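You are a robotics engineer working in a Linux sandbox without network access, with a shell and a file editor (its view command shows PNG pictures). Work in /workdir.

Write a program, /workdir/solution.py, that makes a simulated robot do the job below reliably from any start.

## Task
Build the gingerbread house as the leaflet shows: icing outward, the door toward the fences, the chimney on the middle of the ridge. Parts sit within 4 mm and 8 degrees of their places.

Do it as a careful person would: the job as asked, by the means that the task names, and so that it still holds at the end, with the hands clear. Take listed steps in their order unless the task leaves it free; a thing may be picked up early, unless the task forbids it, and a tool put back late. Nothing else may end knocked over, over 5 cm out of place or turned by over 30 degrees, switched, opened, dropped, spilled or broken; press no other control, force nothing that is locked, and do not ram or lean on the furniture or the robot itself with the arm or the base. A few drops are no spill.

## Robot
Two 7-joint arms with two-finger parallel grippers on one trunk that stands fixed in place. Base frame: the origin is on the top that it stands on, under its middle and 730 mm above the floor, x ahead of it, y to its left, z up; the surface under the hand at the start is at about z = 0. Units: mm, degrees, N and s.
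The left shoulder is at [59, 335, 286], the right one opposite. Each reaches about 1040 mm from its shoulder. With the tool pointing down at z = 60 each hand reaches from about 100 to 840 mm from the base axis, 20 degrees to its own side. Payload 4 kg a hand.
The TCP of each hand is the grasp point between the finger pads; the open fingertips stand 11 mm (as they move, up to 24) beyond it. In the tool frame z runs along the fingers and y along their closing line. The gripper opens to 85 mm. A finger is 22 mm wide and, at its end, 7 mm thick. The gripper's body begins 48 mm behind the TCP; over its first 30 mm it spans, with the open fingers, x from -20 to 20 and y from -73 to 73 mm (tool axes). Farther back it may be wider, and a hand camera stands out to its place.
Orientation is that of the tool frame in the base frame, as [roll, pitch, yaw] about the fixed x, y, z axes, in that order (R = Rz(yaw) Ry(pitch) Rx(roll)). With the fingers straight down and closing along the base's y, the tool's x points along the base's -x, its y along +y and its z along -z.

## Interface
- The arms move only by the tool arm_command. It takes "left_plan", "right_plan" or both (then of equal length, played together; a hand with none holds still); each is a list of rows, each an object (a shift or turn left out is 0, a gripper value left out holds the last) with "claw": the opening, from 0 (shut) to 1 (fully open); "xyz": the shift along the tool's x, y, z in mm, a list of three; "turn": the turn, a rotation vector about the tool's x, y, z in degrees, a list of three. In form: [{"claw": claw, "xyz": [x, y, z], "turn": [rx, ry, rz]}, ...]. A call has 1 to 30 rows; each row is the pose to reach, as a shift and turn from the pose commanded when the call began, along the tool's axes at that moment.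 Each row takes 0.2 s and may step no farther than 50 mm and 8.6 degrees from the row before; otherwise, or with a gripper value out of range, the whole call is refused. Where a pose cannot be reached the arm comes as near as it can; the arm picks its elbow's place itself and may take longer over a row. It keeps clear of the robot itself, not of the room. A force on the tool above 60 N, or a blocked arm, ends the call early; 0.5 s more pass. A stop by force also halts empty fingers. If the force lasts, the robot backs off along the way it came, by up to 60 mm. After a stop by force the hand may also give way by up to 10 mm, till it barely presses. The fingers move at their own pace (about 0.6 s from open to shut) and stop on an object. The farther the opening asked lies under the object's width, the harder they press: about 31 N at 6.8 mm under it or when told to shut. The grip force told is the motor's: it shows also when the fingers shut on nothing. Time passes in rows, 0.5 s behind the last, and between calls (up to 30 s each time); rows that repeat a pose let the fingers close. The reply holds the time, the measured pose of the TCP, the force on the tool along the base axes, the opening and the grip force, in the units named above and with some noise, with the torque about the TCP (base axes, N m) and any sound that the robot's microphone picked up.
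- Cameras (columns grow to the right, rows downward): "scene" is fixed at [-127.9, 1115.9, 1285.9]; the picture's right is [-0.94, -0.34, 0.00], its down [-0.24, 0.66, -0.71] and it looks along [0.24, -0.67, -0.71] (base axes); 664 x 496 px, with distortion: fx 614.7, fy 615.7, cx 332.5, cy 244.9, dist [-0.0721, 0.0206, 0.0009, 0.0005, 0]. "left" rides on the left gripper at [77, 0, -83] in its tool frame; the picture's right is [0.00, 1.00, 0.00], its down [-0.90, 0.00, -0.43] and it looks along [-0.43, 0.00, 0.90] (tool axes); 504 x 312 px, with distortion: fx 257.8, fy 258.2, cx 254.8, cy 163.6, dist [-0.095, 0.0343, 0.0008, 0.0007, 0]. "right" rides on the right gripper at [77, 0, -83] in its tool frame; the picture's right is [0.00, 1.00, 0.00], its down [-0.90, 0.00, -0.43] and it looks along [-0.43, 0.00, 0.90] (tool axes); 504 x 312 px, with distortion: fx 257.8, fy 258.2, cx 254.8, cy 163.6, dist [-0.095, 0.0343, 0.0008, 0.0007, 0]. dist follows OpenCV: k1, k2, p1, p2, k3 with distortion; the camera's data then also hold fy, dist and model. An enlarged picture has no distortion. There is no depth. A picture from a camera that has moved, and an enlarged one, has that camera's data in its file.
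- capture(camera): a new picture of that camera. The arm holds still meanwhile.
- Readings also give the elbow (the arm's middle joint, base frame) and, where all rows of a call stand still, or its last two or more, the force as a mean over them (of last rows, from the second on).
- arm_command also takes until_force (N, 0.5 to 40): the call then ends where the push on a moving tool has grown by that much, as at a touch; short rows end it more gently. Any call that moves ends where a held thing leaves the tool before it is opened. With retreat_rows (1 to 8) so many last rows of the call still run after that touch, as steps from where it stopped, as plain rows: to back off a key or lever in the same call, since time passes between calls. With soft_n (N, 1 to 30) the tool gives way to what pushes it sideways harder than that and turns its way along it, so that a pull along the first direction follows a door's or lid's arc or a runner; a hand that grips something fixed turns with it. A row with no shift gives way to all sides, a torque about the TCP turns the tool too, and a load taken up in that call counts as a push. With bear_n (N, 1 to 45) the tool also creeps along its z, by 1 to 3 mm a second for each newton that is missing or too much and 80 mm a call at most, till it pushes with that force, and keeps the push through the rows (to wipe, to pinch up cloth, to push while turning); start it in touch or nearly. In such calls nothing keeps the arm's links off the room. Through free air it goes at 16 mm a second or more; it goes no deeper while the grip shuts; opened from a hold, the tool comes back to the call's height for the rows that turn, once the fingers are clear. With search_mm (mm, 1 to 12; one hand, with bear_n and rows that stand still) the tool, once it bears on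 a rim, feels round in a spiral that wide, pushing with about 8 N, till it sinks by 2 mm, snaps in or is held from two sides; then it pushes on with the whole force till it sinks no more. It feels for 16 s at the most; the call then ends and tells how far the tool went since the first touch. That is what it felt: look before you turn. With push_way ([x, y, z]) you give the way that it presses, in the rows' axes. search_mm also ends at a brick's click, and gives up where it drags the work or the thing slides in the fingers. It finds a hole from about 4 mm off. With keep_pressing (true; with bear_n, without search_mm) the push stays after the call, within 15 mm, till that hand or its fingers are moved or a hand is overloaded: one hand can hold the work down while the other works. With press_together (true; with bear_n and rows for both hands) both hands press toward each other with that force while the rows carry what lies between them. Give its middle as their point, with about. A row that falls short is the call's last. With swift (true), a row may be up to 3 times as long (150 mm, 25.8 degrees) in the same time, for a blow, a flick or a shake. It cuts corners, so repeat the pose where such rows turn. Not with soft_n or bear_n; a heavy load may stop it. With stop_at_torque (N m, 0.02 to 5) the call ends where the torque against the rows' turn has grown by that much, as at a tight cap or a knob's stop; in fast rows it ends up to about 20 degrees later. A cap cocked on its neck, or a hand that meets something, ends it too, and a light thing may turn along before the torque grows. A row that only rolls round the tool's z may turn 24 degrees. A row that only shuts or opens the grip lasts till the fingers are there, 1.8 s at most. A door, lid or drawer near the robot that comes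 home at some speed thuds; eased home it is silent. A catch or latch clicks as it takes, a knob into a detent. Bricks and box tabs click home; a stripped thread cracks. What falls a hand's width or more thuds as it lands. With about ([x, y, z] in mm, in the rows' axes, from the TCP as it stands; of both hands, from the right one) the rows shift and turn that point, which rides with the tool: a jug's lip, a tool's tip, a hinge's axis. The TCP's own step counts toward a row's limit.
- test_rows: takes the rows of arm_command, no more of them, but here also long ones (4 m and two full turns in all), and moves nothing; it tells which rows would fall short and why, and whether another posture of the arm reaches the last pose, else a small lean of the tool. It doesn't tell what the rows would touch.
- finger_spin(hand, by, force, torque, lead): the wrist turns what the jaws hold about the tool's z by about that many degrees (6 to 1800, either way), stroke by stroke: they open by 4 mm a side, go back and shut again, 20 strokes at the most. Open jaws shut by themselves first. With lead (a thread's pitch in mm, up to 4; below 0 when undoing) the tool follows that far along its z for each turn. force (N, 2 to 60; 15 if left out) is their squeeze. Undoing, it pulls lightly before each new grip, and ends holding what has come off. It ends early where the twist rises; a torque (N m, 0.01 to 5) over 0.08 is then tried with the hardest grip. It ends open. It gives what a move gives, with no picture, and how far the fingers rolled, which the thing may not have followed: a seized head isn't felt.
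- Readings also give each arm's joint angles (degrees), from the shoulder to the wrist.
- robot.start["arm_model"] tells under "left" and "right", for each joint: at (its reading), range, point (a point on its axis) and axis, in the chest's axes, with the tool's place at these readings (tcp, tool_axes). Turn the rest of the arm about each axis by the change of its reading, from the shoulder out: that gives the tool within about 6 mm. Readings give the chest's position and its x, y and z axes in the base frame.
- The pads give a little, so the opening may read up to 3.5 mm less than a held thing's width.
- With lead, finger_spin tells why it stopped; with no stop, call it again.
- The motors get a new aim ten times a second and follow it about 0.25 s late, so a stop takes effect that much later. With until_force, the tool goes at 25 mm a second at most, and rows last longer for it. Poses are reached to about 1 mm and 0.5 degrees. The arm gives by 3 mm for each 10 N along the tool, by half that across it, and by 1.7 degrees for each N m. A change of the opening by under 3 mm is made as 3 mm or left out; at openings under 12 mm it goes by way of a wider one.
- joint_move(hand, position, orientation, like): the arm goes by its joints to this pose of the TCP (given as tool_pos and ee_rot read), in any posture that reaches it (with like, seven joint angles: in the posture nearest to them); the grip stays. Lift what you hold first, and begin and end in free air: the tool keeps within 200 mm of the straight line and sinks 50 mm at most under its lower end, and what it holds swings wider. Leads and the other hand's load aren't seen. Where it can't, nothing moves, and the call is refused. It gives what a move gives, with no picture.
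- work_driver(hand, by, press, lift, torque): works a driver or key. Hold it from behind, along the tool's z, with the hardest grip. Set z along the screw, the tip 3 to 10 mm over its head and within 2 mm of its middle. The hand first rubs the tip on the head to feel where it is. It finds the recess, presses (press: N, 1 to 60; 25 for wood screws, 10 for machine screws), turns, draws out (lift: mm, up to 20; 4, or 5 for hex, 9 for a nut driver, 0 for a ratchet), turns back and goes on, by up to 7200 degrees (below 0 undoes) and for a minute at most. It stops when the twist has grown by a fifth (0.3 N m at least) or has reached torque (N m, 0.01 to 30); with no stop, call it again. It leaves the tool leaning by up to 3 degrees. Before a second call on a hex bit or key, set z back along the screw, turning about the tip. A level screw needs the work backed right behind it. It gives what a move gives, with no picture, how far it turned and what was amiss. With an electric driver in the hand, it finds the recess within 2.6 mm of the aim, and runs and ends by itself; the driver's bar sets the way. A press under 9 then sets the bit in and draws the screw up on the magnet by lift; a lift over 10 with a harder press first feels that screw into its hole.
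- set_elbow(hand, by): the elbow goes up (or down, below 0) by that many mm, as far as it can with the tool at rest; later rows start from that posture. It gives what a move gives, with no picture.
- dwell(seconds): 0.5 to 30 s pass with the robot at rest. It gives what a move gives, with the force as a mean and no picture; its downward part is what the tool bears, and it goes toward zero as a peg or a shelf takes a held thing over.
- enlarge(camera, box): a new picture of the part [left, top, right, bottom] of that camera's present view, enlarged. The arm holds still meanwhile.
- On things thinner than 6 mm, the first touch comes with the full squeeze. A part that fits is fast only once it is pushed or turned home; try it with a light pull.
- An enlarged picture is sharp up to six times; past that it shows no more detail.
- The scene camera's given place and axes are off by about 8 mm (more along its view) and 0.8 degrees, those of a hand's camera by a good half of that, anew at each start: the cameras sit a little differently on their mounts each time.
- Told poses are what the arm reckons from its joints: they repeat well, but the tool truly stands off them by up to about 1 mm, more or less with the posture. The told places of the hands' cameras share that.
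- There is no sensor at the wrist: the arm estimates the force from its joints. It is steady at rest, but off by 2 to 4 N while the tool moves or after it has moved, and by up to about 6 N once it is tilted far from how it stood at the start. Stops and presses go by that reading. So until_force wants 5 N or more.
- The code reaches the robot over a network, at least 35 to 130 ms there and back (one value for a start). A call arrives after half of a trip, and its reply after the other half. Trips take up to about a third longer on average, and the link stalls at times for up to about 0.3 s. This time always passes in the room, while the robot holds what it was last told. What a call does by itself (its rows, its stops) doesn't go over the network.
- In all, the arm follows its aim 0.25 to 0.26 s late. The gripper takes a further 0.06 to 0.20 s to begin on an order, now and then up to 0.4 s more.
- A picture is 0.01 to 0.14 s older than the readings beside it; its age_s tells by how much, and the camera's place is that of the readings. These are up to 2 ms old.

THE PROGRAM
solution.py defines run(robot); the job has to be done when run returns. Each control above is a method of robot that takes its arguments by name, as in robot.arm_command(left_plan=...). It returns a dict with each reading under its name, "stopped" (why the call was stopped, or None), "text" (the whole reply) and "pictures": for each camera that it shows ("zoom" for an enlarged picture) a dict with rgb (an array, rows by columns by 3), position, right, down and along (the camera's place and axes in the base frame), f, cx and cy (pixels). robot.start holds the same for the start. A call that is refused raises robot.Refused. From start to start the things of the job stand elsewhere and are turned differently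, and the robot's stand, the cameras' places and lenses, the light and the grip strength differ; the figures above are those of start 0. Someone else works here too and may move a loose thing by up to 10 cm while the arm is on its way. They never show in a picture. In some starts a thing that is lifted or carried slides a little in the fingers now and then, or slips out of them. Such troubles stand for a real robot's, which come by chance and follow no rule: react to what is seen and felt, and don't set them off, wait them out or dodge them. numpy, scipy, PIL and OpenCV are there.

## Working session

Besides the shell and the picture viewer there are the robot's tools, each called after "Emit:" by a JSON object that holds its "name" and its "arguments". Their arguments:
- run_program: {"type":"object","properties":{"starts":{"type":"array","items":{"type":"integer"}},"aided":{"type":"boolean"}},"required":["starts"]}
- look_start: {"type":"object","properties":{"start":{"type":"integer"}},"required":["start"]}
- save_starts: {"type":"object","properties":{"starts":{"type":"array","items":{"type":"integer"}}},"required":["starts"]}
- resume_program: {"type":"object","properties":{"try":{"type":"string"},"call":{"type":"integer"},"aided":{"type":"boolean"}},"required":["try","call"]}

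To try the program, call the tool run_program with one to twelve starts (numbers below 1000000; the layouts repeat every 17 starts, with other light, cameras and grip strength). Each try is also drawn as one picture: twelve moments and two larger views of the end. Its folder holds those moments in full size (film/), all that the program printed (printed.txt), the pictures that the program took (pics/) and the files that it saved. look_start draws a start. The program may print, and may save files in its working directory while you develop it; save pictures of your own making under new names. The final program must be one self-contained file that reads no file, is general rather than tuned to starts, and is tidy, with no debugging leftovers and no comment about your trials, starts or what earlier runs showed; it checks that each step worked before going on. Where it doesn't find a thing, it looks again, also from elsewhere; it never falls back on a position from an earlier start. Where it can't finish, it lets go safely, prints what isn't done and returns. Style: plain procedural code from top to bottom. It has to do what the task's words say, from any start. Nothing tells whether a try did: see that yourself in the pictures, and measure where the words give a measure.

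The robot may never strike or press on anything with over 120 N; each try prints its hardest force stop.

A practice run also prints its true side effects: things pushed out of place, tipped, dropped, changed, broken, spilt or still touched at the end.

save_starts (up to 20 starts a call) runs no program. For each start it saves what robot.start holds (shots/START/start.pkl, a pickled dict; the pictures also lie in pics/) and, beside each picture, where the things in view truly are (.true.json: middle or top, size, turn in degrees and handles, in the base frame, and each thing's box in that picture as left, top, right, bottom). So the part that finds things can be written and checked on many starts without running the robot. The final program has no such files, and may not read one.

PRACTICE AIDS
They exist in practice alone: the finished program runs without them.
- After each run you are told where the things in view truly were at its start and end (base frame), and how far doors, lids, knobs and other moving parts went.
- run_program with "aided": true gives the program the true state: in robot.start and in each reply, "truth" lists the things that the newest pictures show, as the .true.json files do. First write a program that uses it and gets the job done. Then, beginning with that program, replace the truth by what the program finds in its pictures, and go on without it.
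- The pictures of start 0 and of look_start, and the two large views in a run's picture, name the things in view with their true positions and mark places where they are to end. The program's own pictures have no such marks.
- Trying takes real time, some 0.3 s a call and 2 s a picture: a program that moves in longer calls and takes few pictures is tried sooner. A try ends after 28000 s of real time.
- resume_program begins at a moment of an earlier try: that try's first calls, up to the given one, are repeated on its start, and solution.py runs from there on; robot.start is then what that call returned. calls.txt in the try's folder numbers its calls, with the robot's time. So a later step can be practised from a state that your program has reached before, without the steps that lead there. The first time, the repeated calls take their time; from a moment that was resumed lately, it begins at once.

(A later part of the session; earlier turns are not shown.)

```bash
cd /workdir && cat dev/c_see.py dev/d_arm.py dev/t.py; cat /tmp/t6.py
```

```text
# ---------------------------------------------------------------- pictures

def make_view(picture, hand, balls):
    """A picture without distortion, with its camera and the balls that stand for the robot at that moment."""
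    f, cx, cy = picture['f'], picture['cx'] - .5, picture['cy'] - .5
    K = np.array([[f, 0, cx], [0, picture.get('fy', f), cy], [0, 0, 1]])
    image = np.ascontiguousarray(picture['rgb'])
    inside = np.ones(image.shape[:2], np.uint8)
    if picture.get('dist') is not None:
        size = (int(image.shape[1] * 2.15), int(image.shape[0] * 2.15))
        lens, K = K, np.array([[2 * f, 0, size[0] / 2], [0, 2 * f, size[1] / 2], [0, 0, 1]])
        maps = cv2.initUndistortRectifyMap(lens, np.array(picture['dist'], float), None, K, size, cv2.CV_32FC1)
        image = cv2.remap(image, *maps, cv2.INTER_CUBIC, borderMode=cv2.BORDER_REPLICATE)
        inside = cv2.remap(inside, *maps, cv2.INTER_NEAREST)
    told = shift(*picture['position'])
    u, _, v = np.linalg.svd(np.array([picture['right'], picture['down'], picture['along']], float).T)
    told[:3, :3] = u @ v
    inside = cv2.erode(inside, np.ones((9, 9), np.uint8), borderValue=0)
    return dict(image=cv2.GaussianBlur(image, (0, 0), .8), inside=inside, K=K, told=told, hand=hand, balls=balls,
                camera=told @ step_of(S['mount'][hand]))


def project(K, camera, points):
    p = put(inv(camera), points) @ K.T
    return p[..., :2] / np.maximum(p[..., 2:], 1e-3), p[..., 2]


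def sample(image, pixels):
    pixels = np.clip(pixels, -1e4, 1e4).astype(np.float32)
    return cv2.remap(image, pixels.reshape(len(pixels), -1, 2), None, cv2.INTER_LINEAR)


def soft(x, low, high):
    return np.clip((x - low) / (high - low), 0, 1)


def tints(rgb, hand):
    """How much each pixel looks like gingerbread, icing, red, green and yellow candy."""
    r, g, b = np.moveaxis(rgb.astype(np.float32) * S['balance'][hand] + np.float32(3), -1, 0)
    red, warm = (r - g) / (r + g), (g - b) / (g + b)
    lit = soft(r + g + b, 30, 60)
    candy, sour = soft(red - warm, .14, .28), soft(red - warm, -.16, -.3)
    return np.stack([soft(1.5 * red - .5 * warm, .09, .27) * (1 - candy) * (1 - sour) * lit,
                     soft(red + warm, .2, .08) * soft(r + g + b, 150, 260),
                     candy * lit, soft(red, .04, -.05) * soft(warm, .12, .22) * lit,
                     sour * soft(red, .02, .06) * soft(red, .22, .17)], -1)


def solids_of(kind, T):
    return [(s, T @ s['at']) for s in MODELS[kind]['slabs']]


def hidden(points, view, solids):
    """Which points the solids or the robot hide from the camera."""
    eye = view['camera'][:3, 3]
    reach = np.linalg.norm(eye - points, axis=1)
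    rays = (eye - points) / reach[:, None]
    to = view['balls'][:, :3] - points[:, None]
    t = np.einsum('nbk,nk->nb', to, rays)
    out = ((t > 0) & (t < reach[:, None]) & ((to * to).sum(-1) - t * t < view['balls'][:, 3] ** 2)).any(1)
    for s, T in solids:
        p, d = put(inv(T), points), rays @ T[:3, :3]
        ends = (s['box'][:, None] - p) / np.where(np.abs(d) < 1e-6, 1e-6, d)
        near, far = np.maximum(ends.min(0).max(1), 0), np.minimum(ends.max(0).min(1), reach)
        i = np.flatnonzero((far - near > .3) & ~out)
        if len(i):
            t = near[i, None] + (far - near)[i, None] * np.linspace(.05, .95, 8)
            q = (p[i, None] + d[i, None] * t[..., None]).reshape(-1, 3)
            out[i] = (slab_gap(s, q).reshape(len(i), -1) < -.15).any(1)
    return out


def facing_edges(kind, eye):
    """The model's edges that show from eye, their places and the way that leads out across each."""
    E = MODELS[kind]['edges']
    sight = unit(eye - E[:, :3])
    f1, f2 = (sight * E[:, 6:9]).sum(1), (sight * E[:, 9:12]).sum(1)
    keep = np.where(E[:, 12] == OUTLINE, f1 * f2 < 0, f1 > .25) & (np.abs((sight * E[:, 3:6]).sum(1)) < .9)
    E = E[keep]
    across = unit(np.cross(sight[keep], E[:, 3:6]))
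    outward = E[:, 9:12] + E[:, 6:9] * (E[:, 12:13] == OUTLINE)
    across *= np.where((across * outward).sum(1) < 0, -1, 1)[:, None]
    return E, E[:, :3] + E[:, 14:15] * across, across


def match(kind, T, view, solids, reach):
    """Seeks each visible edge of a model within reach of where it should lie in a picture.

    Gives rows of the model's point, the edge's normal in the picture, where along that normal it was found,
    mm per pixel, and how sure that is (0 where nothing was found).
    """
    E, local, across = facing_edges(kind, put(inv(T), view['camera'][:3, 3]))
    P = put(T, local)
    pixel, depth = project(view['K'], view['camera'], P)
    keep = (depth > 40) & (sample(view['inside'], pixel)[:, 0] > 0) if len(P) else np.zeros(0, bool)
    if keep.any():
        lifted = local + np.where(E[:, 12:13] == OUTLINE, across * .8, E[:, 6:9] * .5)
        keep[keep] = ~hidden(put(T, lifted[keep]), view, solids_of(kind, T) + solids)
    if keep.sum() < 3:
        return np.zeros((0, 8))
    E, local, P, pixel, depth, across = E[keep], local[keep], P[keep], pixel[keep], depth[keep], across[keep]
    tangent = unit(project(view['K'], view['camera'], P + E[:, 3:6] @ T[:3, :3].T)[0] - pixel)
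    normal = tangent @ [[0, 1], [-1, 0]]
    normal *= np.sign(((project(view['K'], view['camera'], P + across @ T[:3, :3].T)[0] - pixel) * normal).sum(1))[:, None]
    scale = depth / view['K'][0, 0]
    pitch = max(.15, np.median(scale) * .6)
    side = int(round(max(1.3, 2.6 * np.median(scale)) / pitch))
    n = int(np.ceil(reach / pitch)) + 2 * side
    offsets = np.arange(-n, n + 1) * pitch
    line = pixel[:, None] + normal[:, None] * (offsets / scale[:, None])[..., None]
    rgb = np.mean([sample(view['image'], line + (tangent * a / scale[:, None])[:, None]) for a in (-.7, 0, .7)], 0)
    rgb = gaussian_filter1d(rgb, 1., axis=1)
    rows, colour = np.arange(len(E)), E[:, 13].astype(int)
    tint = tints(rgb, view['hand'])[rows, :, colour]
    inner, outer = soft(np.roll(tint, side, 1), .1, .6), np.roll(tint, -side, 1)
    level = np.log(rgb + 12)
    jump = np.roll(level, side, 1) - np.roll(level, -side, 1)
    contrast = np.linalg.norm(jump, axis=-1) + 2 * np.abs(jump[..., 0] - jump[..., 1])
    shape = np.linalg.norm(np.gradient(rgb, axis=1), axis=-1)
    strength = soft(contrast, .08, .6) * inner * (1 - np.where(colour == BROWN, .5, .8)[:, None] * outer)
    pale = (colour == WHITE) & (E[:, 12] != STRIPE)
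    shape[pale] = -np.gradient(rgb[pale, :, 2], axis=1)
    strength[pale] = (soft(jump[..., 2], .04, .3) * inner)[pale]
    thin = E[:, 12] == STRIPE
    wide = int(round(side * .6 + 1.1 / pitch))
    blue = gaussian_filter1d(rgb[thin, :, 2], .6 / pitch, axis=1)
    shape[thin] = 2 * blue - np.roll(blue, wide, 1) - np.roll(blue, -wide, 1)
    strength[thin] = soft(np.log((blue + 12) / (np.maximum(np.roll(blue, wide, 1), np.roll(blue, -wide, 1)) + 12)), .04, .3)
    peak = (shape >= np.roll(shape, 1, 1)) & (shape > np.roll(shape, -1, 1)) & (np.abs(offsets) <= reach)
    peak &= shape > .45 * np.max([np.roll(shape, k, 1) for k in range(-side, side + 1)], 0)
    best = np.argmax(peak * strength * (1 - .5 * (offsets / reach) ** 2), 1).clip(1, 2 * n - 1)
    a, b, c = shape[rows, best - 1], shape[rows, best], shape[rows, best + 1]
    found = offsets[best] + pitch * np.clip(.5 * (a - c) / np.minimum(a - 2 * b + c, -1e-6), -.5, .5)
    return np.c_[local, normal, (pixel * normal).sum(1) + found / scale, scale, (peak * strength)[rows, best]]


def misses(rows, T, K, camera):
    """How far, in mm, the model's edges lie from those found."""
    return ((project(K, camera, put(T, rows[:, :3]))[0] * rows[:, 3:5]).sum(1) - rows[:, 5]) * rows[:, 6]


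def settle(residuals, weights, slack, x, scale):
    """Robust Gauss-Newton steps from x; slack tells how far each unknown is expected to lie from 0."""
    for _ in range(4):
        r = residuals(x)
        J = np.array([residuals(x + .01 * e) - r for e in np.eye(len(x))]).T / .01
        w = weights / (1 + (r / scale) ** 2) ** 2 / (2 * scale) ** 2
        x = x - np.linalg.solve(J.T @ (J * w[:, None]) + np.diag(1 / slack ** 2), J.T @ (w * r) + x / slack ** 2)
    return x


def fit(kind, T, views, solids, slack=(8, 8, 8, 8, 8, 8), reaches=(6, 4, 2.5, 1.5, 1.5), about=None):
    """Fits a model's pose to pictures. Gives the pose, the share of its visible edges found there, and their number.

    slack is along and about the axes of the pose `about`, by default the base frame's axes at the model's middle.
    """
    about = shift(*put(T, MODELS[kind]['mid'])) if about is None else about
    rest, x = inv(about) @ T, np.zeros(6)
    for reach in reaches:
        found = [(match(kind, T, v, solids, reach), v) for v in views]
        found = [(rows, v) for rows, v in found if len(rows)]
        if not found:
            return T, 0., 0
        every = np.vstack([rows for rows, _ in found])

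        def residuals(x):
            pose = about @ step_of(x) @ rest
            return np.concatenate([misses(rows, pose, v['K'], v['camera']) for rows, v in found])

        x = settle(residuals, every[:, 7] / (.5 + every[:, 6]) ** 2, np.array(slack, float), x, reach / 2.5)
        T = about @ step_of(x) @ rest
    return T, float(np.mean(soft(every[:, 7], 0, .3) * soft(np.abs(residuals(x)), 1.3, .6))), len(every)


def calibrate(hand, views, base):
    """Finds how a hand's camera sits on its mount, and the base, from several views of the base."""
    x = np.r_[S['mount'][hand], np.zeros(6), np.zeros(3 * len(views))]
    slack = np.r_[[5] * 3, [.8] * 3, 20, 20, 10, .05, .05, 10, [.15] * 3 * len(views)]

    def camera(x, i):
        return shift(*x[12 + 3 * i:15 + 3 * i]) @ views[i]['told'] @ step_of(x[:6])

    for reach in (12, 8, 5, 3, 2, 1.5):
        for i, v in enumerate(views):
            v['camera'] = camera(x, i)
        found = [match('base', base @ step_of(x[6:12]), v, [], reach) for v in views]

        def residuals(x):
            pose = base @ step_of(x[6:12])
            return np.concatenate([misses(rows, pose, views[i]['K'], camera(x, i)) for i, rows in enumerate(found)])

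        weights = np.concatenate([rows[:, 7] for rows in found])
        x = settle(residuals, weights, slack, x, reach / 2.5)
    S['mount'][hand] = x[:6]
    for v in views:
        v['camera'] = v['told'] @ step_of(x[:6])
    S['res'] = residuals(x); S['x'] = x
    return base @ step_of(x[6:12]), np.mean((weights > .2) & (np.abs(residuals(x)) < .8))


def white_balance(hand, views, base):
    marks = MODELS['base']['marks']
    top = put(base, marks[marks[:, 6] == WHITE, :3])
    rgb = np.vstack([sample(v['image'], project(v['K'], v['camera'], top)[0])[:, 0] for v in views]).astype(float)
    rgb = rgb[rgb.min(1) > 60]
    rgb = rgb[rgb.max(1) <= max(250, np.percentile(rgb.max(1), 20))]
    cast = np.median(rgb / rgb.mean(1, keepdims=True), 0)
    S['balance'][hand] = (1 / cast).astype(np.float32)


def tint_map(view):
    """The tints of a picture at half its size; thin pale lines count as icing."""
    if 'tints' not in view:
        rgb = cv2.pyrDown(view['image'])
        t = tints(rgb, view['hand'])
        blue = np.log(rgb[..., 2] + np.float32(12))
        size = int(view['K'][0, 0] / 170) * 2 + 1
        line = soft(cv2.morphologyEx(blue, cv2.MORPH_TOPHAT, np.ones((size, size), np.uint8)), .12, .55)
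        t[..., WHITE] *= soft(cv2.morphologyEx(blue, cv2.MORPH_BLACKHAT, np.ones((2 * size + 1,) * 2, np.uint8)), .3, .1)
        line = cv2.dilate(line, np.ones((2, 2), np.uint8)) * (1 - t[..., RED])
        t[..., WHITE] = np.maximum(t[..., WHITE], line)
        t = np.dstack([t, line]) * view['inside'][::2, ::2, None]
        view['tints'] = cv2.GaussianBlur(t.astype(np.float32), (0, 0), view['K'][0, 0] / 600)
    return view['tints']


def uncovered(view, solids):
    """A mask at the size of the tints that is 0 where the solids show."""
    mask = view['inside'][::2, ::2].copy()
    for s, T in solids:
        ends = [project(view['K'], view['camera'], put(T, np.c_[np.full(len(s['core']), x), s['core']])) for x in s['box'][:, 0]]
        depth = min(d.min() for _, d in ends)
        if depth > 30:
            a, b = (np.round(p / 2).astype(np.int32) for p, _ in ends)
            for shape in [a, b, *np.stack([a, np.roll(a, 1, 0), np.roll(b, 1, 0), b], 1)]:
                cv2.fillPoly(mask, [shape], 0)
                cv2.polylines(mask, [shape], True, 0, int((s['rounded'] + 1) * view['K'][0, 0] / depth) + 1)
    return mask


def unexplained(view, solids):
    """The tints of a picture without the known pieces and the base's white, and last where anything can be seen."""
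    mask = uncovered(view, [(s, T) for s, T in solids if s['colour'] != WHITE or s['half'] < 5])
    for ball, (pixel, depth) in zip(view['balls'], zip(*project(view['K'], view['camera'], view['balls'][:, :3]))):
        if depth > ball[3] + 15 and ball[2] > 150:
            cv2.circle(mask, np.round(pixel / 2).astype(int).tolist(), int(ball[3] * view['K'][0, 0] / depth / 2), 0, -1)
    t = np.dstack([tint_map(view), np.ones_like(mask)]) * mask[..., None]
    t[..., WHITE] *= uncovered(view, solids)
    return t.astype(np.float32)


def template(kind, T, eye):
    """Points, tints and weights that give a high sum where the model stands as T."""
    eye = put(inv(T), eye)
    marks = MODELS[kind]['marks']
    marks = marks[(unit(eye - marks[:, :3]) * marks[:, 3:6]).sum(1) > .15]
    E, local, across = facing_edges(kind, eye)
    rim = np.c_[local + 5 * across, E[:, 13]][E[:, 12] == OUTLINE][::2]
    rows = [np.zeros((0, 5))]
    for colour in set(marks[:, 6]) - {AROUND}:
        own = marks[marks[:, 6] == colour, :3]
        rest = np.vstack([rim[rim[:, 3] == colour, :3], marks[marks[:, 6] != colour, :3]])
        for points, weight in ((own, 1), (rest, -1)):
            points = points[::len(points) // 70 + 1]
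            if len(points):
                rows.append(np.c_[points, np.tile([colour, weight * min(1, len(own) / 12) / len(points)], (len(points), 1))])
    rows = np.vstack(rows)
    return put(T, rows[:, :3]), rows[:, 3].astype(int), rows[:, 4].astype(np.float32)


def sweep(kind, rests, views, solids, region, count):
    """Slides a model over region (x0, x1, y0, y1) in each of its resting poses; gives the likeliest poses."""
    cell, n = 3., 50
    pad = int(MODELS[kind]['radius'] / cell) + 5
    hits, maps = [], [unexplained(v, solids) for v in views]
    for x0 in np.arange(region[0], region[1], n * cell):
        for y0 in np.arange(region[2], region[3], n * cell):
            middle = shift(x0 + n * cell / 2, y0 + n * cell / 2)
            score, cover = np.zeros((2, len(rests), AROUND, n, n), np.float32)
            for v, tint in zip(views, maps):
                onto = np.diag([.5, .5, 1]) @ v['K'] @ inv(v['camera'])[:3]
                corners = put(middle, np.c_[ring(60, n=6), np.full(6, 30)])
                pixel, depth = project(v['K'], v['camera'], corners)
                if not (sample(v['inside'], pixel)[:, 0] * (depth > 50) * (depth < 600)).any():
                    continue
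                shapes = [template(kind, middle @ T, v['camera'][:3, 3]) for T in rests]
                cells = [np.round((p - middle[:3, 3]) / cell).astype(int) for p, _, _ in shapes]
                levels = np.unique(np.concatenate([c[:, 2] for c in cells]))
                planes = [onto @ [[cell, 0, x0 - pad * cell], [0, cell, y0 - pad * cell], [0, 0, z * cell], [0, 0, 1]] for z in levels]
                stack = np.array([cv2.warpPerspective(tint, H, (n + 2 * pad,) * 2, flags=cv2.INTER_LINEAR | cv2.WARP_INVERSE_MAP)
                                  for H in planes]).transpose(0, 3, 1, 2).copy()
                windows = np.lib.stride_tricks.sliding_window_view(stack, (n, n), (2, 3))
                for k, (c, (_, colour, weight)) in enumerate(zip(cells, shapes)):
                    j, i = (c[:, :2] + pad).clip(0, 2 * pad).T
                    level = np.searchsorted(levels, c[:, 2])
                    for t in set(colour):
                        m = colour == t
                        score[k, t] += np.einsum('m,mij->ij', weight[m], windows[level[m], t, i[m], j[m]])
                        m = np.flatnonzero(m & (weight > 0))
                        cover[k, t] += weight[m].sum() * windows[level[m[::6]], AROUND, i[m[::6]], j[m[::6]]].mean(0)
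            say = cover / (cover + .3)
            score = np.exp((say * np.log(np.maximum(score / (cover + .5), 0) + .03)).sum(1) / (say.sum(1) + 1e-3)) * say.max(1)
            best = score.max(0)
            for i, j in np.argwhere((best == cv2.dilate(best, np.ones((7, 7), np.uint8))) & (best > .08)):
                hits.append((best[i, j], shift(x0 + j * cell, y0 + i * cell) @ rests[score[:, i, j].argmax()]))
    kept = []
    for score, T in sorted(hits, key=lambda h: -h[0]):
        if len(kept) < count and all(np.linalg.norm(put(T, MODELS[kind]['mid']) - put(K, MODELS[kind]['mid'])) > 10 for _, K in kept):
            kept.append((score, T))
    return kept


def looks_right(kind, T, views, solids):
    """How well the colours in the pictures agree with a model at this pose, from 0 to 1."""
    marks = MODELS[kind]['marks']
    marks = marks[marks[:, 6] != AROUND]
    points, seen = put(T, marks[:, :3] + .6 * marks[:, 3:6]), []
    for v in views:
        pixel, depth = project(v['K'], v['camera'], points)
        ok = (unit(v['camera'][:3, 3] - points) * (marks[:, 3:6] @ T[:3, :3].T)).sum(1) > .3
        ok &= (depth > 40) & (sample(v['inside'], pixel)[:, 0] > 0)
        if ok.any():
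            ok[ok] = ~hidden(points[ok], v, solids_of(kind, T) + solids)
        if ok.any():
            colour = marks[ok, 6].astype(int)
            seen.append(np.c_[colour, sample(tint_map(v), pixel[ok] / 2)[np.arange(ok.sum()), 0, colour]])
    seen = np.vstack(seen + [np.zeros((0, 2))])
    shares = [soft(seen[seen[:, 0] == c, 1].mean(), .03, .45) for c in range(AROUND) if (seen[:, 0] == c).sum() > 7]
    return float(np.prod(shares) ** .5) if shares else 0.


def resting(kind, tip, floor, yaws):
    """Poses of a model tipped by `tip`, on a floor, with its middle over the origin, one for each yaw."""
    m = MODELS[kind]
    skin = moved_balls(tip, m['skin'])
    rest = shift(*-put(tip, m['mid'])[:2], floor - (skin[:, 2] - skin[:, 3]).min()) @ tip
    return [turn(z=yaw) @ rest for yaw in yaws]


# ---------------------------------------------------------------- the arms

UPPER, FORE, HAND = 421., 314., 310.
LIMITS = np.array([[-170, -40, -170, 10, -170, -112, -168], [170, 100, 170, 142, 170, 112, 168]])


def shoulder(hand):
    return np.array([60., 330. * SIDE[hand], 286.])


def tool(hand):
    T = shift(*S['reading'][hand + '_tool_pos'])
    T[:3, :3] = Rotation.from_euler('xyz', S['reading'][hand + '_ee_rot'], degrees=True).as_matrix()
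    return T


def joints_for(hand, T):
    """Joint angles that reach a pose with the elbow up, or None."""
    m = SIDE[hand]
    w = T[:3, 3] - HAND * T[:3, 2] - shoulder(hand)
    d = np.linalg.norm(w)
    if not 200 < d < UPPER + FORE:
        return None
    swing = np.degrees(np.arctan2(w[1], w[0]))
    lift = np.degrees(np.arccos(w[2] / d) - np.arccos((UPPER ** 2 + d * d - FORE ** 2) / (2 * UPPER * d)))
    bend = np.degrees(np.arccos((d * d - UPPER ** 2 - FORE ** 2) / (2 * UPPER * FORE)))
    W = (turn(z=swing) @ turn(y=lift + bend))[:3, :3].T @ T[:3, :3] * [-1, -1, 1]
    a, b, c = np.degrees([np.arctan2(W[1, 2], W[0, 2]), np.arccos(np.clip(W[2, 2], -1, 1)), np.arctan2(W[2, 1], -W[2, 0])])
    q = np.array([-m * swing, lift, 0, bend, m * a, b, m * c])
    return q if np.all((q > LIMITS[0]) & (q < LIMITS[1])) else None


def pose_of(hand, q):
    """The tool's pose and the elbow's place for given joint angles."""
    m = SIDE[hand]
    elbow = shift(*shoulder(hand)) @ turn(z=-m * q[0]) @ turn(y=q[1]) @ shift(z=UPPER)
    wrist = elbow @ turn(z=m * q[2]) @ turn(y=q[3]) @ shift(z=FORE)
    return wrist @ turn(z=m * q[4]) @ turn(y=q[5]) @ turn(z=m * q[6] + 180) @ shift(z=HAND), elbow[:3, 3]


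def fingertip(opening):
    return 24 - 13 * (opening / 85) ** 2.2


def hand_balls(opening):
    """Balls (x, y, z, radius) that fill the gripper, in its own frame."""
    tip, h = fingertip(opening), opening / 2
    finger = [(x, h + 3.7, tip - z, 3.7) for x in (-7.5, 0, 7.5) for z in (3.7, 10, 17, 24, 31, 38)]
    finger += [(x, h + 9, tip - z, 5) for x in (-5, 5) for z in (28, 38)]
    finger += [(0, h + 11, tip - 53, 13), (0, 30 + .6 * h, tip - 70, 14), (0, 46 + .28 * h, tip - 92, 15),
               (0, 8 + .45 * h, -55, 15), (0, 16, -76, 22)]
    body = [(0, 0, -115, 42), (0, 0, -160, 46), (0, 0, -205, 48), (0, 0, -255, 48), (0, 0, -HAND, 55),
            (81, 0, -106, 22), (55, 0, -122, 18), (-45, 0, -107, 20)]
    return np.array(finger + [(x, -y, z, r) for x, y, z, r in finger] + body)


def moved_balls(T, balls):
    return np.c_[put(T, balls[:, :3]), balls[:, 3]]


def rod(a, b, radius, n):
    return np.c_[np.linspace(a, b, n), np.full(n, radius)]


def link_balls(hand, T, elbow):
    return np.vstack([rod(shoulder(hand), elbow, 58, 9)[2:], rod(elbow, put(T, [0, 0, -HAND]), 52, 7)[1:-1]])


def arm_balls(hand):
    T, r = tool(hand), S['reading']
    return np.vstack([moved_balls(T, hand_balls(r[hand + '_opening'])), link_balls(hand, T, np.array(r[hand + '_elbow']))])


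STAND = np.vstack([rod(shoulder(hand) * [1, 1, 0], shoulder(hand) * [1, 1, .55], 48, 9) for hand in SIDE]
                  + [rod(shoulder(hand) * [1, 1, .7], shoulder(hand), 60, 3) for hand in SIDE]
                  + [rod([60, -10, 20], [60, -10, 100], 62, 3), rod([30, -10, 140], [-130, -10, 950], 45, 16)])

import sys, pickle, time
src=''.join(open('/workdir/dev/'+f).read() for f in ('a_head.py','b_model.py','c_see.py','d_arm.py'))
exec(compile(src,'sol','exec'))
np.set_printoptions(precision=2,suppress=True,linewidth=180)
def reset():
    S['mount']={h:np.zeros(6) for h in SIDE}; S['balance']={h:np.ones(3,np.float32) for h in SIDE}
def views_of(s):
    V=pickle.load(open(f'/workdir/runs/008_start{s}/views.pkl','rb')); out=[]
    for x in V:
        S['reading']=x['reading']; v=make_view(x['pic'],x['hand'],np.vstack([arm_balls(h) for h in SIDE]+[STAND])); v['tag']=x['tag']; v['truth']=x['truth']; v['zoom']='dist' not in x['pic']; out.append(v)
    return out
KIND={'door gable':'door gable','window gable':'window gable','gingerbread wall':'wall','gingerbread fir':'fir','gingerbread fence':'fence','gingerbread roof':'roof','gingerbread chimney':'chimney','candy lamp':'lamp','slotted base':'base'}
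def true_parts(views):
    out={}
    for v in views:
        for t in v['truth']:
            k=KIND.get(t['name'])
            if k: out[(k,tuple(t['centre']))]=t
    res=[]
    for (k,c),t in out.items():
        if k=='base': T=shift(c[0],c[1],34)
        elif k in('roof','chimney'): T=shift(*c)@turn(z=t['yaw'])@(turn(z=90) if k=='chimney' else np.eye(4))@shift(*-MODELS[k]['mid'])
        else: T=shift(c[0]+(2 if k=='door gable' else 0),c[1],12)
        res.append((k,T,t))
    return res
def draw(view,items,solids=[],crop=None,found=True):
    im=view['image'][...,::-1].copy(); pts=[]
    z=1
    for kind,T in items:
        rows=match(kind,T,view,solids,1.5)
        if not len(rows): continue
        px=project(view['K'],view['camera'],put(T,rows[:,:3]))[0]; e=misses(rows,T,view['K'],view['camera']); pts.append(np.c_[px,e,rows[:,7]])
    if not pts: return im if not crop else np.zeros((crop,crop,3),np.uint8)
    pts=np.vstack(pts); o=np.zeros(2)
    if crop:
        c=(pts[:,:2].max(0)+pts[:,:2].min(0))/2; h=np.ptp(pts[:,:2],axis=0).max()/2*1.15+10; z=crop/2/h; o=c-h
        im=cv2.warpAffine(im,np.array([[z,0,-o[0]*z],[0,z,-o[1]*z]]),(crop,crop),flags=cv2.INTER_CUBIC)
    for u,w,e,s in pts:
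        col=(255,0,255) if s<.1 else (0,255,0) if abs(e)<.5 else (255,255,0) if e>0 else (255,0,0)
        cv2.circle(im,(int((u-o[0])*z*16),int((w-o[1])*z*16)),20,col,-1,cv2.LINE_AA,4)
    return im
def sheet(ims,cols,name='/tmp/m.png'):
    ims=list(ims)+[ims[0]*0]*(-len(ims)%cols)
    cv2.imwrite(name,np.vstack([np.hstack(ims[i:i+cols]) for i in range(0,len(ims),cols)]))
def prepared(s):
    reset(); V=views_of(s); P=true_parts(V); B=[T for k,T,t in P if k=='base'][0]
    for h in SIDE:
        vs=[v for v in V if v['hand']==h and v['tag'] in('over','cal')]
        white_balance(h,vs,B)
        b,sh=calibrate(h,vs,B)
        for v in V:
            if v['hand']==h: v['camera']=v['told']@step_of(S['mount'][h])
    return V,P,B
def rack(k,T):
    w={'door gable':60,'window gable':60,'wall':45,'fence':35,'fir':9,'lamp':5}[k]
    s=block(oblong(-10,10,-w-7,w+7),0,14,WHITE,0); return (s,T@s['at'])
def all_solids(P,skip=None):
    return [x for kk,TT,t in P if TT is not skip for x in solids_of(kk,TT)]+[rack(kk,TT) for kk,TT,t in P if kk not in('base','roof','chimney')]
exec(open('/workdir/dev/t.py').read())
I=np.eye(4)
for s in map(int,sys.argv[1:]):
    V,P,B=prepared(s); U=[v for v in V if v['tag'] in('over','top','side') or v['tag']=='cal' and v is [w for w in V if w['hand']==v['hand']][1]]
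    U=[v for i,v in enumerate(U) if i%5!=3]
    reg=(90,520,-460,460); t0=time.time()
    h=sweep('base',resting('base',I,12,range(0,360,4)),[V[0]],[],(160,460,-150,150),2); print('== start',s,'base',[(round(float(a),2),apart(B,T)[[0,1,5]].round().tolist()) for a,T in h])
    known=solids_of('base',B); line=''
    for k,cnt in (('roof',2),('wall',2),('door gable',1),('window gable',1),('fir',2),('lamp',1),('fence',2),('chimney',1)):
        if k=='roof': R=resting(k,I,8,range(0,180,5))
        elif k=='chimney': R=resting(k,I,12,range(0,180,15))+resting(k,turn(x=90),0,range(0,360,15))
        else: R=resting(k,I,12,[0,180])
        h=sweep(k,R,U,known,reg,cnt+3); o=[]
        for a,T in h:
            sol=known+([rack(k,T)] if k not in('roof','chimney') else [])
            T2,sh,n=fit(k,T,U,sol,slack=(8,8,6,8,8,8) if k in('roof','chimney') else (8,8,.5,.5,.5,3)); lk=looks_right(k,T2,U,sol)
            d=min(np.linalg.norm(put(T2,MODELS[k]['mid'])-t['centre']) for kk,TT,t in P if kk==k)
            o.append((10*a*sh*lk,d,T2))
        o.sort(key=lambda x:-x[0])
        for q,d,T in o[:cnt]: known+=solids_of(k,T)
        line+=' | '+k[:4]+' '+' '.join('%.1f'%q+('[%.0f]'%d if d<20 else '') for q,d,T in o[:cnt+1])
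    print(line,'%.0fs'%(time.time()-t0))
```

View /workdir/start0/pics/000_scene.png

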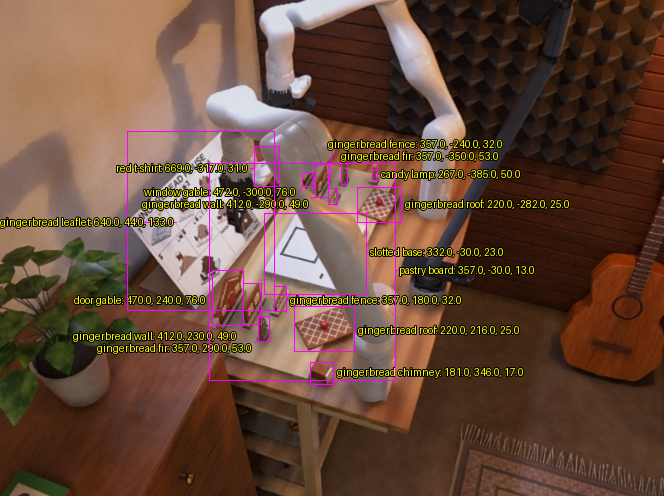

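```bash
cd /workdir && cat dev/e6.py dev/k.py dev/e7.py dev/mont.py; ls runs/008_start0 runs/008_start0/pics runs/005_start0 runs/005_start0/film; cat shots/0/pics/000_scene.true.json | head -60
```

```text
CAMP = np.array([77., 0, -83]); CAMA = np.array([-0.43, 0, 0.903])
PICS = []
def snap(robot, hand, tag, pt=None, half=60):
    if pt is None:
        r = robot.capture(camera=hand); c = r['pictures'][hand]
    else:
        p, R = pose(hand); v = R.T @ (np.array(pt, float) - p - R @ CAMP)
        x, y, z = v[1], v @ np.array([-0.903, 0, -0.43]), v @ CAMA
        r2 = (x * x + y * y) / z / z; k = 1 - 0.095 * r2 + 0.0343 * r2 * r2
        u, w = 254.8 + 257.8 * x / z * k, 163.6 + 258.2 * y / z * k
        h = max(half * 258 / z, 42); u = np.clip(u, h, 504 - h); w = np.clip(w, h * .62, 312 - h * .62)
        r = robot.enlarge(camera=hand, box=[int(u - h), int(w - h * .62), int(u + h), int(w + h * .62)]); c = r['pictures']['zoom']
    PICS.append(dict(tag=tag, hand=hand, pic=c, reading={k: v for k, v in S['r'].items() if k not in ('pictures', 'text')}, truth=r['truth']))
    pickle.dump(PICS, open('views.pkl', 'wb'))

def look(robot, hand, pt, dist, yaw=0., pitch=0., off=12., tag=''):
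    R = down(yaw, pitch - 25.5 + off)
    a = rz(yaw) @ ry(-pitch) @ [0, 0, -1.]
    p = np.array(pt, float) - a * dist - R @ CAMP
    r = go(robot, hand, p, R, settle=2)
    print(tag, hand, p.round(), err(hand, p, R), 'elbow', r[hand + '_elbow'], r[hand + '_joint angles'], round(twist(hand, p, R)), file=S['f'], flush=True)
    snap(robot, hand, tag)

def park(robot, hand):
    s = 1 if hand == 'left' else -1
    go(robot, hand, [380, 380 * s, 300], down(70 * s))

def run(robot):
    S['f'] = open('log.txt', 'w')
    keep(robot.start)
    B = np.array(truth(robot.start, 'base')['centre']) + [0, 0, 11]
    ch = truth(robot.start, 'chimney')
    for hand in SH:
        r = keep(robot.set_elbow(hand=hand, by=150)); print(r['t'], r[hand + '_elbow'], r[hand + '_joint angles'], file=S['f'])
    park(robot, 'right')
    for hand, s in (('left', 1), ('right', -1)):
        look(robot, hand, [310, 0, 34], 400, 0, 0, tag='over')
        look(robot, hand, B, 300, 0, 40, tag='cal')
        look(robot, hand, B, 290, 90 * s, 25, tag='cal')
        look(robot, hand, B, 310, 180 * s, 10, tag='cal')
        look(robot, hand, B, 300, 260 * s, 15, tag='cal')
        look(robot, hand, B + [-40, 270 * s, 0], 400, 180 * s, 5, tag='top')
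        look(robot, hand, B + [20, 270 * s, 20], 350, 50 * s, 30, tag='side')
        look(robot, hand, B + [60, 270 * s, 20], 350, 20 * s, 35, tag='side')
        if ch['centre'][:2] in ([359., 350.], [181., 346.]):
            if hand == 'left':
                for yaw in (ch['yaw'] % 90 + 90, ch['yaw'] % 90 + 180):
                    look(robot, hand, ch['centre'], 290, yaw, 45, tag='chim'); snap(robot, hand, 'chim', ch['centre'])
                t = truth(robot.start, 'roof', np.array([230, 200]))
                look(robot, hand, t['centre'], 300, t['yaw'] % 180 + (180 if t['yaw'] % 180 < 100 else 0), 5, tag='roof'); snap(robot, hand, 'roof', t['centre'], 85)
                look(robot, hand, t['centre'], 300, 180, 45, tag='roof'); snap(robot, hand, 'roof', t['centre'], 40)
            else:
                look(robot, hand, [267, -385, 50], 290, -90, 50, tag='lamp'); snap(robot, hand, 'lamp', [267, -385, 50])
                look(robot, hand, [472, -300, 76], 330, -10, 45, tag='wg'); snap(robot, hand, 'wg', [472, -300, 86], 95)
                go(robot, hand, [380, -100, 240], down(0), settle=1)
                go(robot, 'left', [380, 190, 300], down(270, 45), settle=2); snap(robot, 'left', 'grip')
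                claw(robot, hand, .08); snap(robot, 'left', 'grip')
                go(robot, hand, [380, -100, 240], down(-90), settle=1); snap(robot, 'left', 'grip')
                claw(robot, hand, .5); snap(robot, 'left', 'grip')
                claw(robot, hand, 1); snap(robot, 'left', 'grip')
        park(robot, hand)
import numpy as np, cv2
from scipy.spatial.transform import Rotation

SIDE = {'left': 1, 'right': -1}
UPPER, FORE, HAND = 421., 314., 310.
LIMITS = np.array([[-170, -40, -170, 10, -170, -112, -168], [170, 100, 170, 142, 170, 112, 168]])
S = {}

def shift(x=0., y=0., z=0.):
    T = np.eye(4)
    T[:3, 3] = x, y, z
    return T

def turn(x=0., y=0., z=0.):
    T = np.eye(4)
    T[:3, :3] = cv2.Rodrigues(np.radians([x, y, z]))[0]
    return T

def inv(T):
    return np.linalg.inv(T)

def apart(A, B):
    D = inv(A) @ B
    return D[:3, 3], Rotation.from_matrix(D[:3, :3]).as_rotvec(degrees=True)

def tool(hand):
    T = shift(*S['reading'][hand + '_tool_pos'])
    T[:3, :3] = Rotation.from_euler('xyz', S['reading'][hand + '_ee_rot'], degrees=True).as_matrix()
    return T

def shoulder(hand):
    return np.array([60., 330. * SIDE[hand], 286.])

def joints_for(hand, T):
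    m = SIDE[hand]
    w = T[:3, 3] - HAND * T[:3, 2] - shoulder(hand)
    d = np.linalg.norm(w)
    if not 200 < d < UPPER + FORE:
        return None
    swing = np.degrees(np.arctan2(w[1], w[0]))
    lift = np.degrees(np.arccos(w[2] / d) - np.arccos((UPPER ** 2 + d * d - FORE ** 2) / (2 * UPPER * d)))
    bend = np.degrees(np.arccos((d * d - UPPER ** 2 - FORE ** 2) / (2 * UPPER * FORE)))
    W = (turn(z=swing) @ turn(y=lift + bend)).T[:3, :3] @ T[:3, :3] @ turn(z=180)[:3, :3]
    a, b, c = np.degrees([np.arctan2(W[1, 2], W[0, 2]), np.arccos(np.clip(W[2, 2], -1, 1)), np.arctan2(W[2, 1], -W[2, 0])])
    q = np.array([-m * swing, lift, 0, bend, m * a, b, m * c])
    return q if np.all((q > LIMITS[0]) & (q < LIMITS[1])) else None

def down(x, y, z, yaw=0., lean=0.):
    return shift(x, y, z) @ turn(z=yaw) @ turn(y=180 - lean)

def run(robot):
    f = open('log.txt', 'w'); np.set_printoptions(precision=2, suppress=True, linewidth=200)
    S['reading'] = robot.start
    def jm(hand, T):
        q = joints_for(hand, T)
        r = S['reading'] = robot.joint_move(hand=hand, position=list(T[:3, 3]), orientation=list(Rotation.from_matrix(T[:3, :3]).as_euler('xyz', degrees=True)), like=list(q))
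        S['aim'] = T
        print('jm  ', np.r_[apart(T, tool(hand))], file=f, flush=True)
    def rows(hand, T, n, **kw):
        d, w = apart(S['aim'], T)
        r = S['reading'] = robot.arm_command(**{hand + '_plan': [dict(xyz=list(d * (i + 1) / n), turn=list(w * (i + 1) / n)) for i in range(n)]}, **kw)
        S['aim'] = T
        Q.append(r[hand + '_joint angles'] + r[hand + '_tool_pos'] + r[hand + '_ee_rot'])
        return np.r_[apart(T, tool(hand))]
    Q = []
    jm('right', shift(528, -330, 795) @ turn(y=100) @ turn(z=180 - 90))
    for x, y, yaw in ((317.3, -30.4, 90.2), (367, 26.5, 60), (367, -86, 100), (282, 68, 90)):
        jm('left', down(x, y, 260, yaw))
        E = np.array([rows('left', down(x, y, z, yaw), 2) for z in np.linspace(250, 190, 8)])
        print('mean', E.mean(0), 'sd', E.std(0), file=f)
        E = np.array([rows('left', down(x, y, z, yaw), 2, until_force=6) for z in np.linspace(186, 160, 8)])
        print('mean', E.mean(0), 'sd', E.std(0), file=f)
    for i in range(3): print('hold', rows('left', down(x, y, 160, yaw), 2), file=f)
    for i in range(12): print('tiny', rows('left', down(x + .2 * i, y, 160, yaw), 2), Q[-1][:7], file=f)
    for i in range(6): print('back', rows('left', down(x, y, 170 + 10 * (i % 2), yaw), 2), file=f)
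    np.save('q.npy', Q)
import sys, cv2, numpy as np
# usage: mont.py out cols scale rot files...
out, cols, sc, rot = sys.argv[1], int(sys.argv[2]), float(sys.argv[3]), int(sys.argv[4])
ims=[]
for f in sys.argv[5:]:
    im=cv2.imread(f)
    if rot: im=im[::-1,::-1].copy()
    im=cv2.resize(im,None,fx=sc,fy=sc,interpolation=cv2.INTER_CUBIC if sc>1 else cv2.INTER_AREA)
    cv2.putText(im,f.split('/')[-1][:-4],(3,12),0,0.45,(0,255,0),1)
    ims.append(im)
h=max(i.shape[0] for i in ims); w=max(i.shape[1] for i in ims)
rows=(len(ims)+cols-1)//cols
M=np.zeros((rows*h,cols*w,3),np.uint8)
for k,i in enumerate(ims): M[k//cols*h:k//cols*h+i.shape[0],k%cols*w:k%cols*w+i.shape[1]]=i
cv2.imwrite(out,M)
runs/005_start0:
calls.txt
film
film.png
pics
printed.txt
solution.py

runs/005_start0/film:
00_0s.png
01_11s.png
02_23s.png
03_52s.png
04_62s.png
05_74s.png
06_86s.png
07_97s.png
08_109s.png
09_122s.png
10_137s.png
11_153s.png

runs/008_start0:
calls.txt
film
film.png
log.txt
pics
printed.txt
solution.py
views.pkl

runs/008_start0/pics:
000_left.json
000_left.png
000_right.json
000_right.png
000_scene.json
000_scene.png
006_left.json
006_left.png
008_left.json
008_left.png
011_left.json
011_left.png
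013_left.json
013_left.png
016_left.json
016_left.png
018_left.json
018_left.png
021_left.json
021_left.png
023_left.json
023_left.png
026_left.json
026_left.png
027_zoom.json
027_zoom.png
029_left.json
029_left.png
030_zoom.json
030_zoom.png
033_left.json
033_left.png
034_zoom.json
034_zoom.png
036_left.json
036_left.png
037_zoom.json
037_zoom.png
041_right.json
041_right.png
044_right.json
044_right.png
046_right.json
046_right.png
049_right.json
049_right.png
051_right.json
051_right.png
054_right.json
054_right.png
056_right.json
056_right.png
059_right.json
059_right.png
061_right.json
061_right.png
062_zoom.json
062_zoom.png
065_right.json
065_right.png
066_zoom.json
066_zoom.png
071_left.json
071_left.png
073_left.json
073_left.png
076_left.json
076_left.png
078_left.json
078_left.png
080_left.json
080_left.png
{"time_s": 0.0, "things": [{"name": "door gable", "centre": [470.0, 240.0, 76.0], "size": [169.0, 10.0, 128.0], "yaw": -90.0, "tilt": 0, "foot_top_z": [12.0, 140.0], "box": [212, 270, 243, 325]}, {"name": "window gable", "centre": [472.0, -300.0, 76.0], "size": [169.0, 7.0, 128.0], "yaw": -90.0, "tilt": 0, "foot_top_z": [12.0, 140.0], "box": [302, 172, 313, 186]}, {"name": "gingerbread wall", "centre": [412.0, 230.0, 49.0], "size": [90.0, 7.0, 73.0], "yaw": -90.0, "tilt": 0, "foot_top_z": [12.0, 85.0], "box": [243, 283, 261, 324]}, {"name": "gingerbread wall", "centre": [412.0, -290.0, 49.0], "size": [90.0, 7.0, 73.0], "yaw": -90.0, "tilt": 0, "foot_top_z": [12.0, 85.0], "box": [315, 164, 328, 197]}, {"name": "gingerbread fir", "centre": [357.0, 290.0, 53.0], "size": [52.0, 7.0, 82.0], "yaw": -90.0, "tilt": 0, "foot_top_z": [12.0, 94.0], "box": [258, 316, 269, 341]}, {"name": "gingerbread fir", "centre": [357.0, -350.0, 53.0], "size": [52.0, 7.0, 82.0], "yaw":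 -90.0, "tilt": 0, "foot_top_z": [12.0, 94.0], "box": [341, 163, 347, 184]}, {"name": "gingerbread fence", "centre": [357.0, 180.0, 32.0], "size": [70.0, 7.0, 40.0], "yaw": -90.0, "tilt": 0, "foot_top_z": [12.0, 52.0], "box": [274, 286, 286, 311]}, {"name": "gingerbread fence", "centre": [357.0, -240.0, 32.0], "size": [70.0, 7.0, 40.0], "yaw": -90.0, "tilt": 0, "foot_top_z": [12.0, 52.0], "box": [328, 188, 337, 204]}, {"name": "gingerbread roof", "centre": [220.0, 216.0, 25.0], "size": [91.0, 130.0, 25.0], "yaw": 135.0, "tilt": 0, "foot_top_z": [12.0, 37.0], "box": [294, 306, 354, 351]}, {"name": "gingerbread roof", "centre": [220.0, -282.0, 25.0], "size": [91.0, 130.0, 25.0], "yaw": -8.0, "tilt": 0, "foot_top_z": [12.0, 37.0], "box": [357, 187, 401, 222]}, {"name": "gingerbread chimney", "centre": [181.0, 346.0, 17.0], "size": [35.0, 29.0, 47.0], "yaw": 172.0, "tilt": 88, "foot_top_z": [-1.0, 35.0], "box": [310, 362, 333, 384]}, {"name": "candy lamp", "centre": [267.0, -385.0, 50.0], "size": [17.0, 17.0, 76.0], "yaw": -90.0, "tilt": 0, "foot_top_z": [12.0, 88.0], "box": [372, 163, 377, 180]}, {"name": "gingerbread leaflet", "centre": [640.0, 44.0, 133.0], "size": [420.0, 193.0, 265.0], "yaw": -97.0, "tilt": 0, "foot_top_z": [0.0, 265.0], "box": [127, 131, 274, 310]}, {"name": "red t-shirt", "centre": [669.0, -317.0, 31.0], "corners": [[772.0, -334.0, 24.0], [644.0, -210.0, 6.0], [548.0, -304.0, 6.0], [628.0, -400.0, 5.0]], "top_z": 103.0, "own_corners": [[646.0, -346.0, 1.0], [654.0, -283.0, 1.0], [645.0, -230.0, 1.0], [707.0, -356.0, 1.0]], "lies_open": 0.2, "neck": [681.0, -295.0, 58.0], "box": [254, 146, 279, 186]}, {"name": "slotted base", "centre": [332.0, -30.0, 23.0], "size": [260.0, 215.0, 22.0], "yaw": -90.0, "tilt": 0, "foot_top_z": [12.0, 34.0], "box": [264,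 213, 366, 294]}, {"name": "pastry board", "centre": [357.0, -30.0, 13.0], "size": [800.0, 300.0, 26.0], "yaw": -90.0, "tilt": 0, "foot_top_z": [0.0, 26.0], "box": [209, 163, 395, 380]}]}
```

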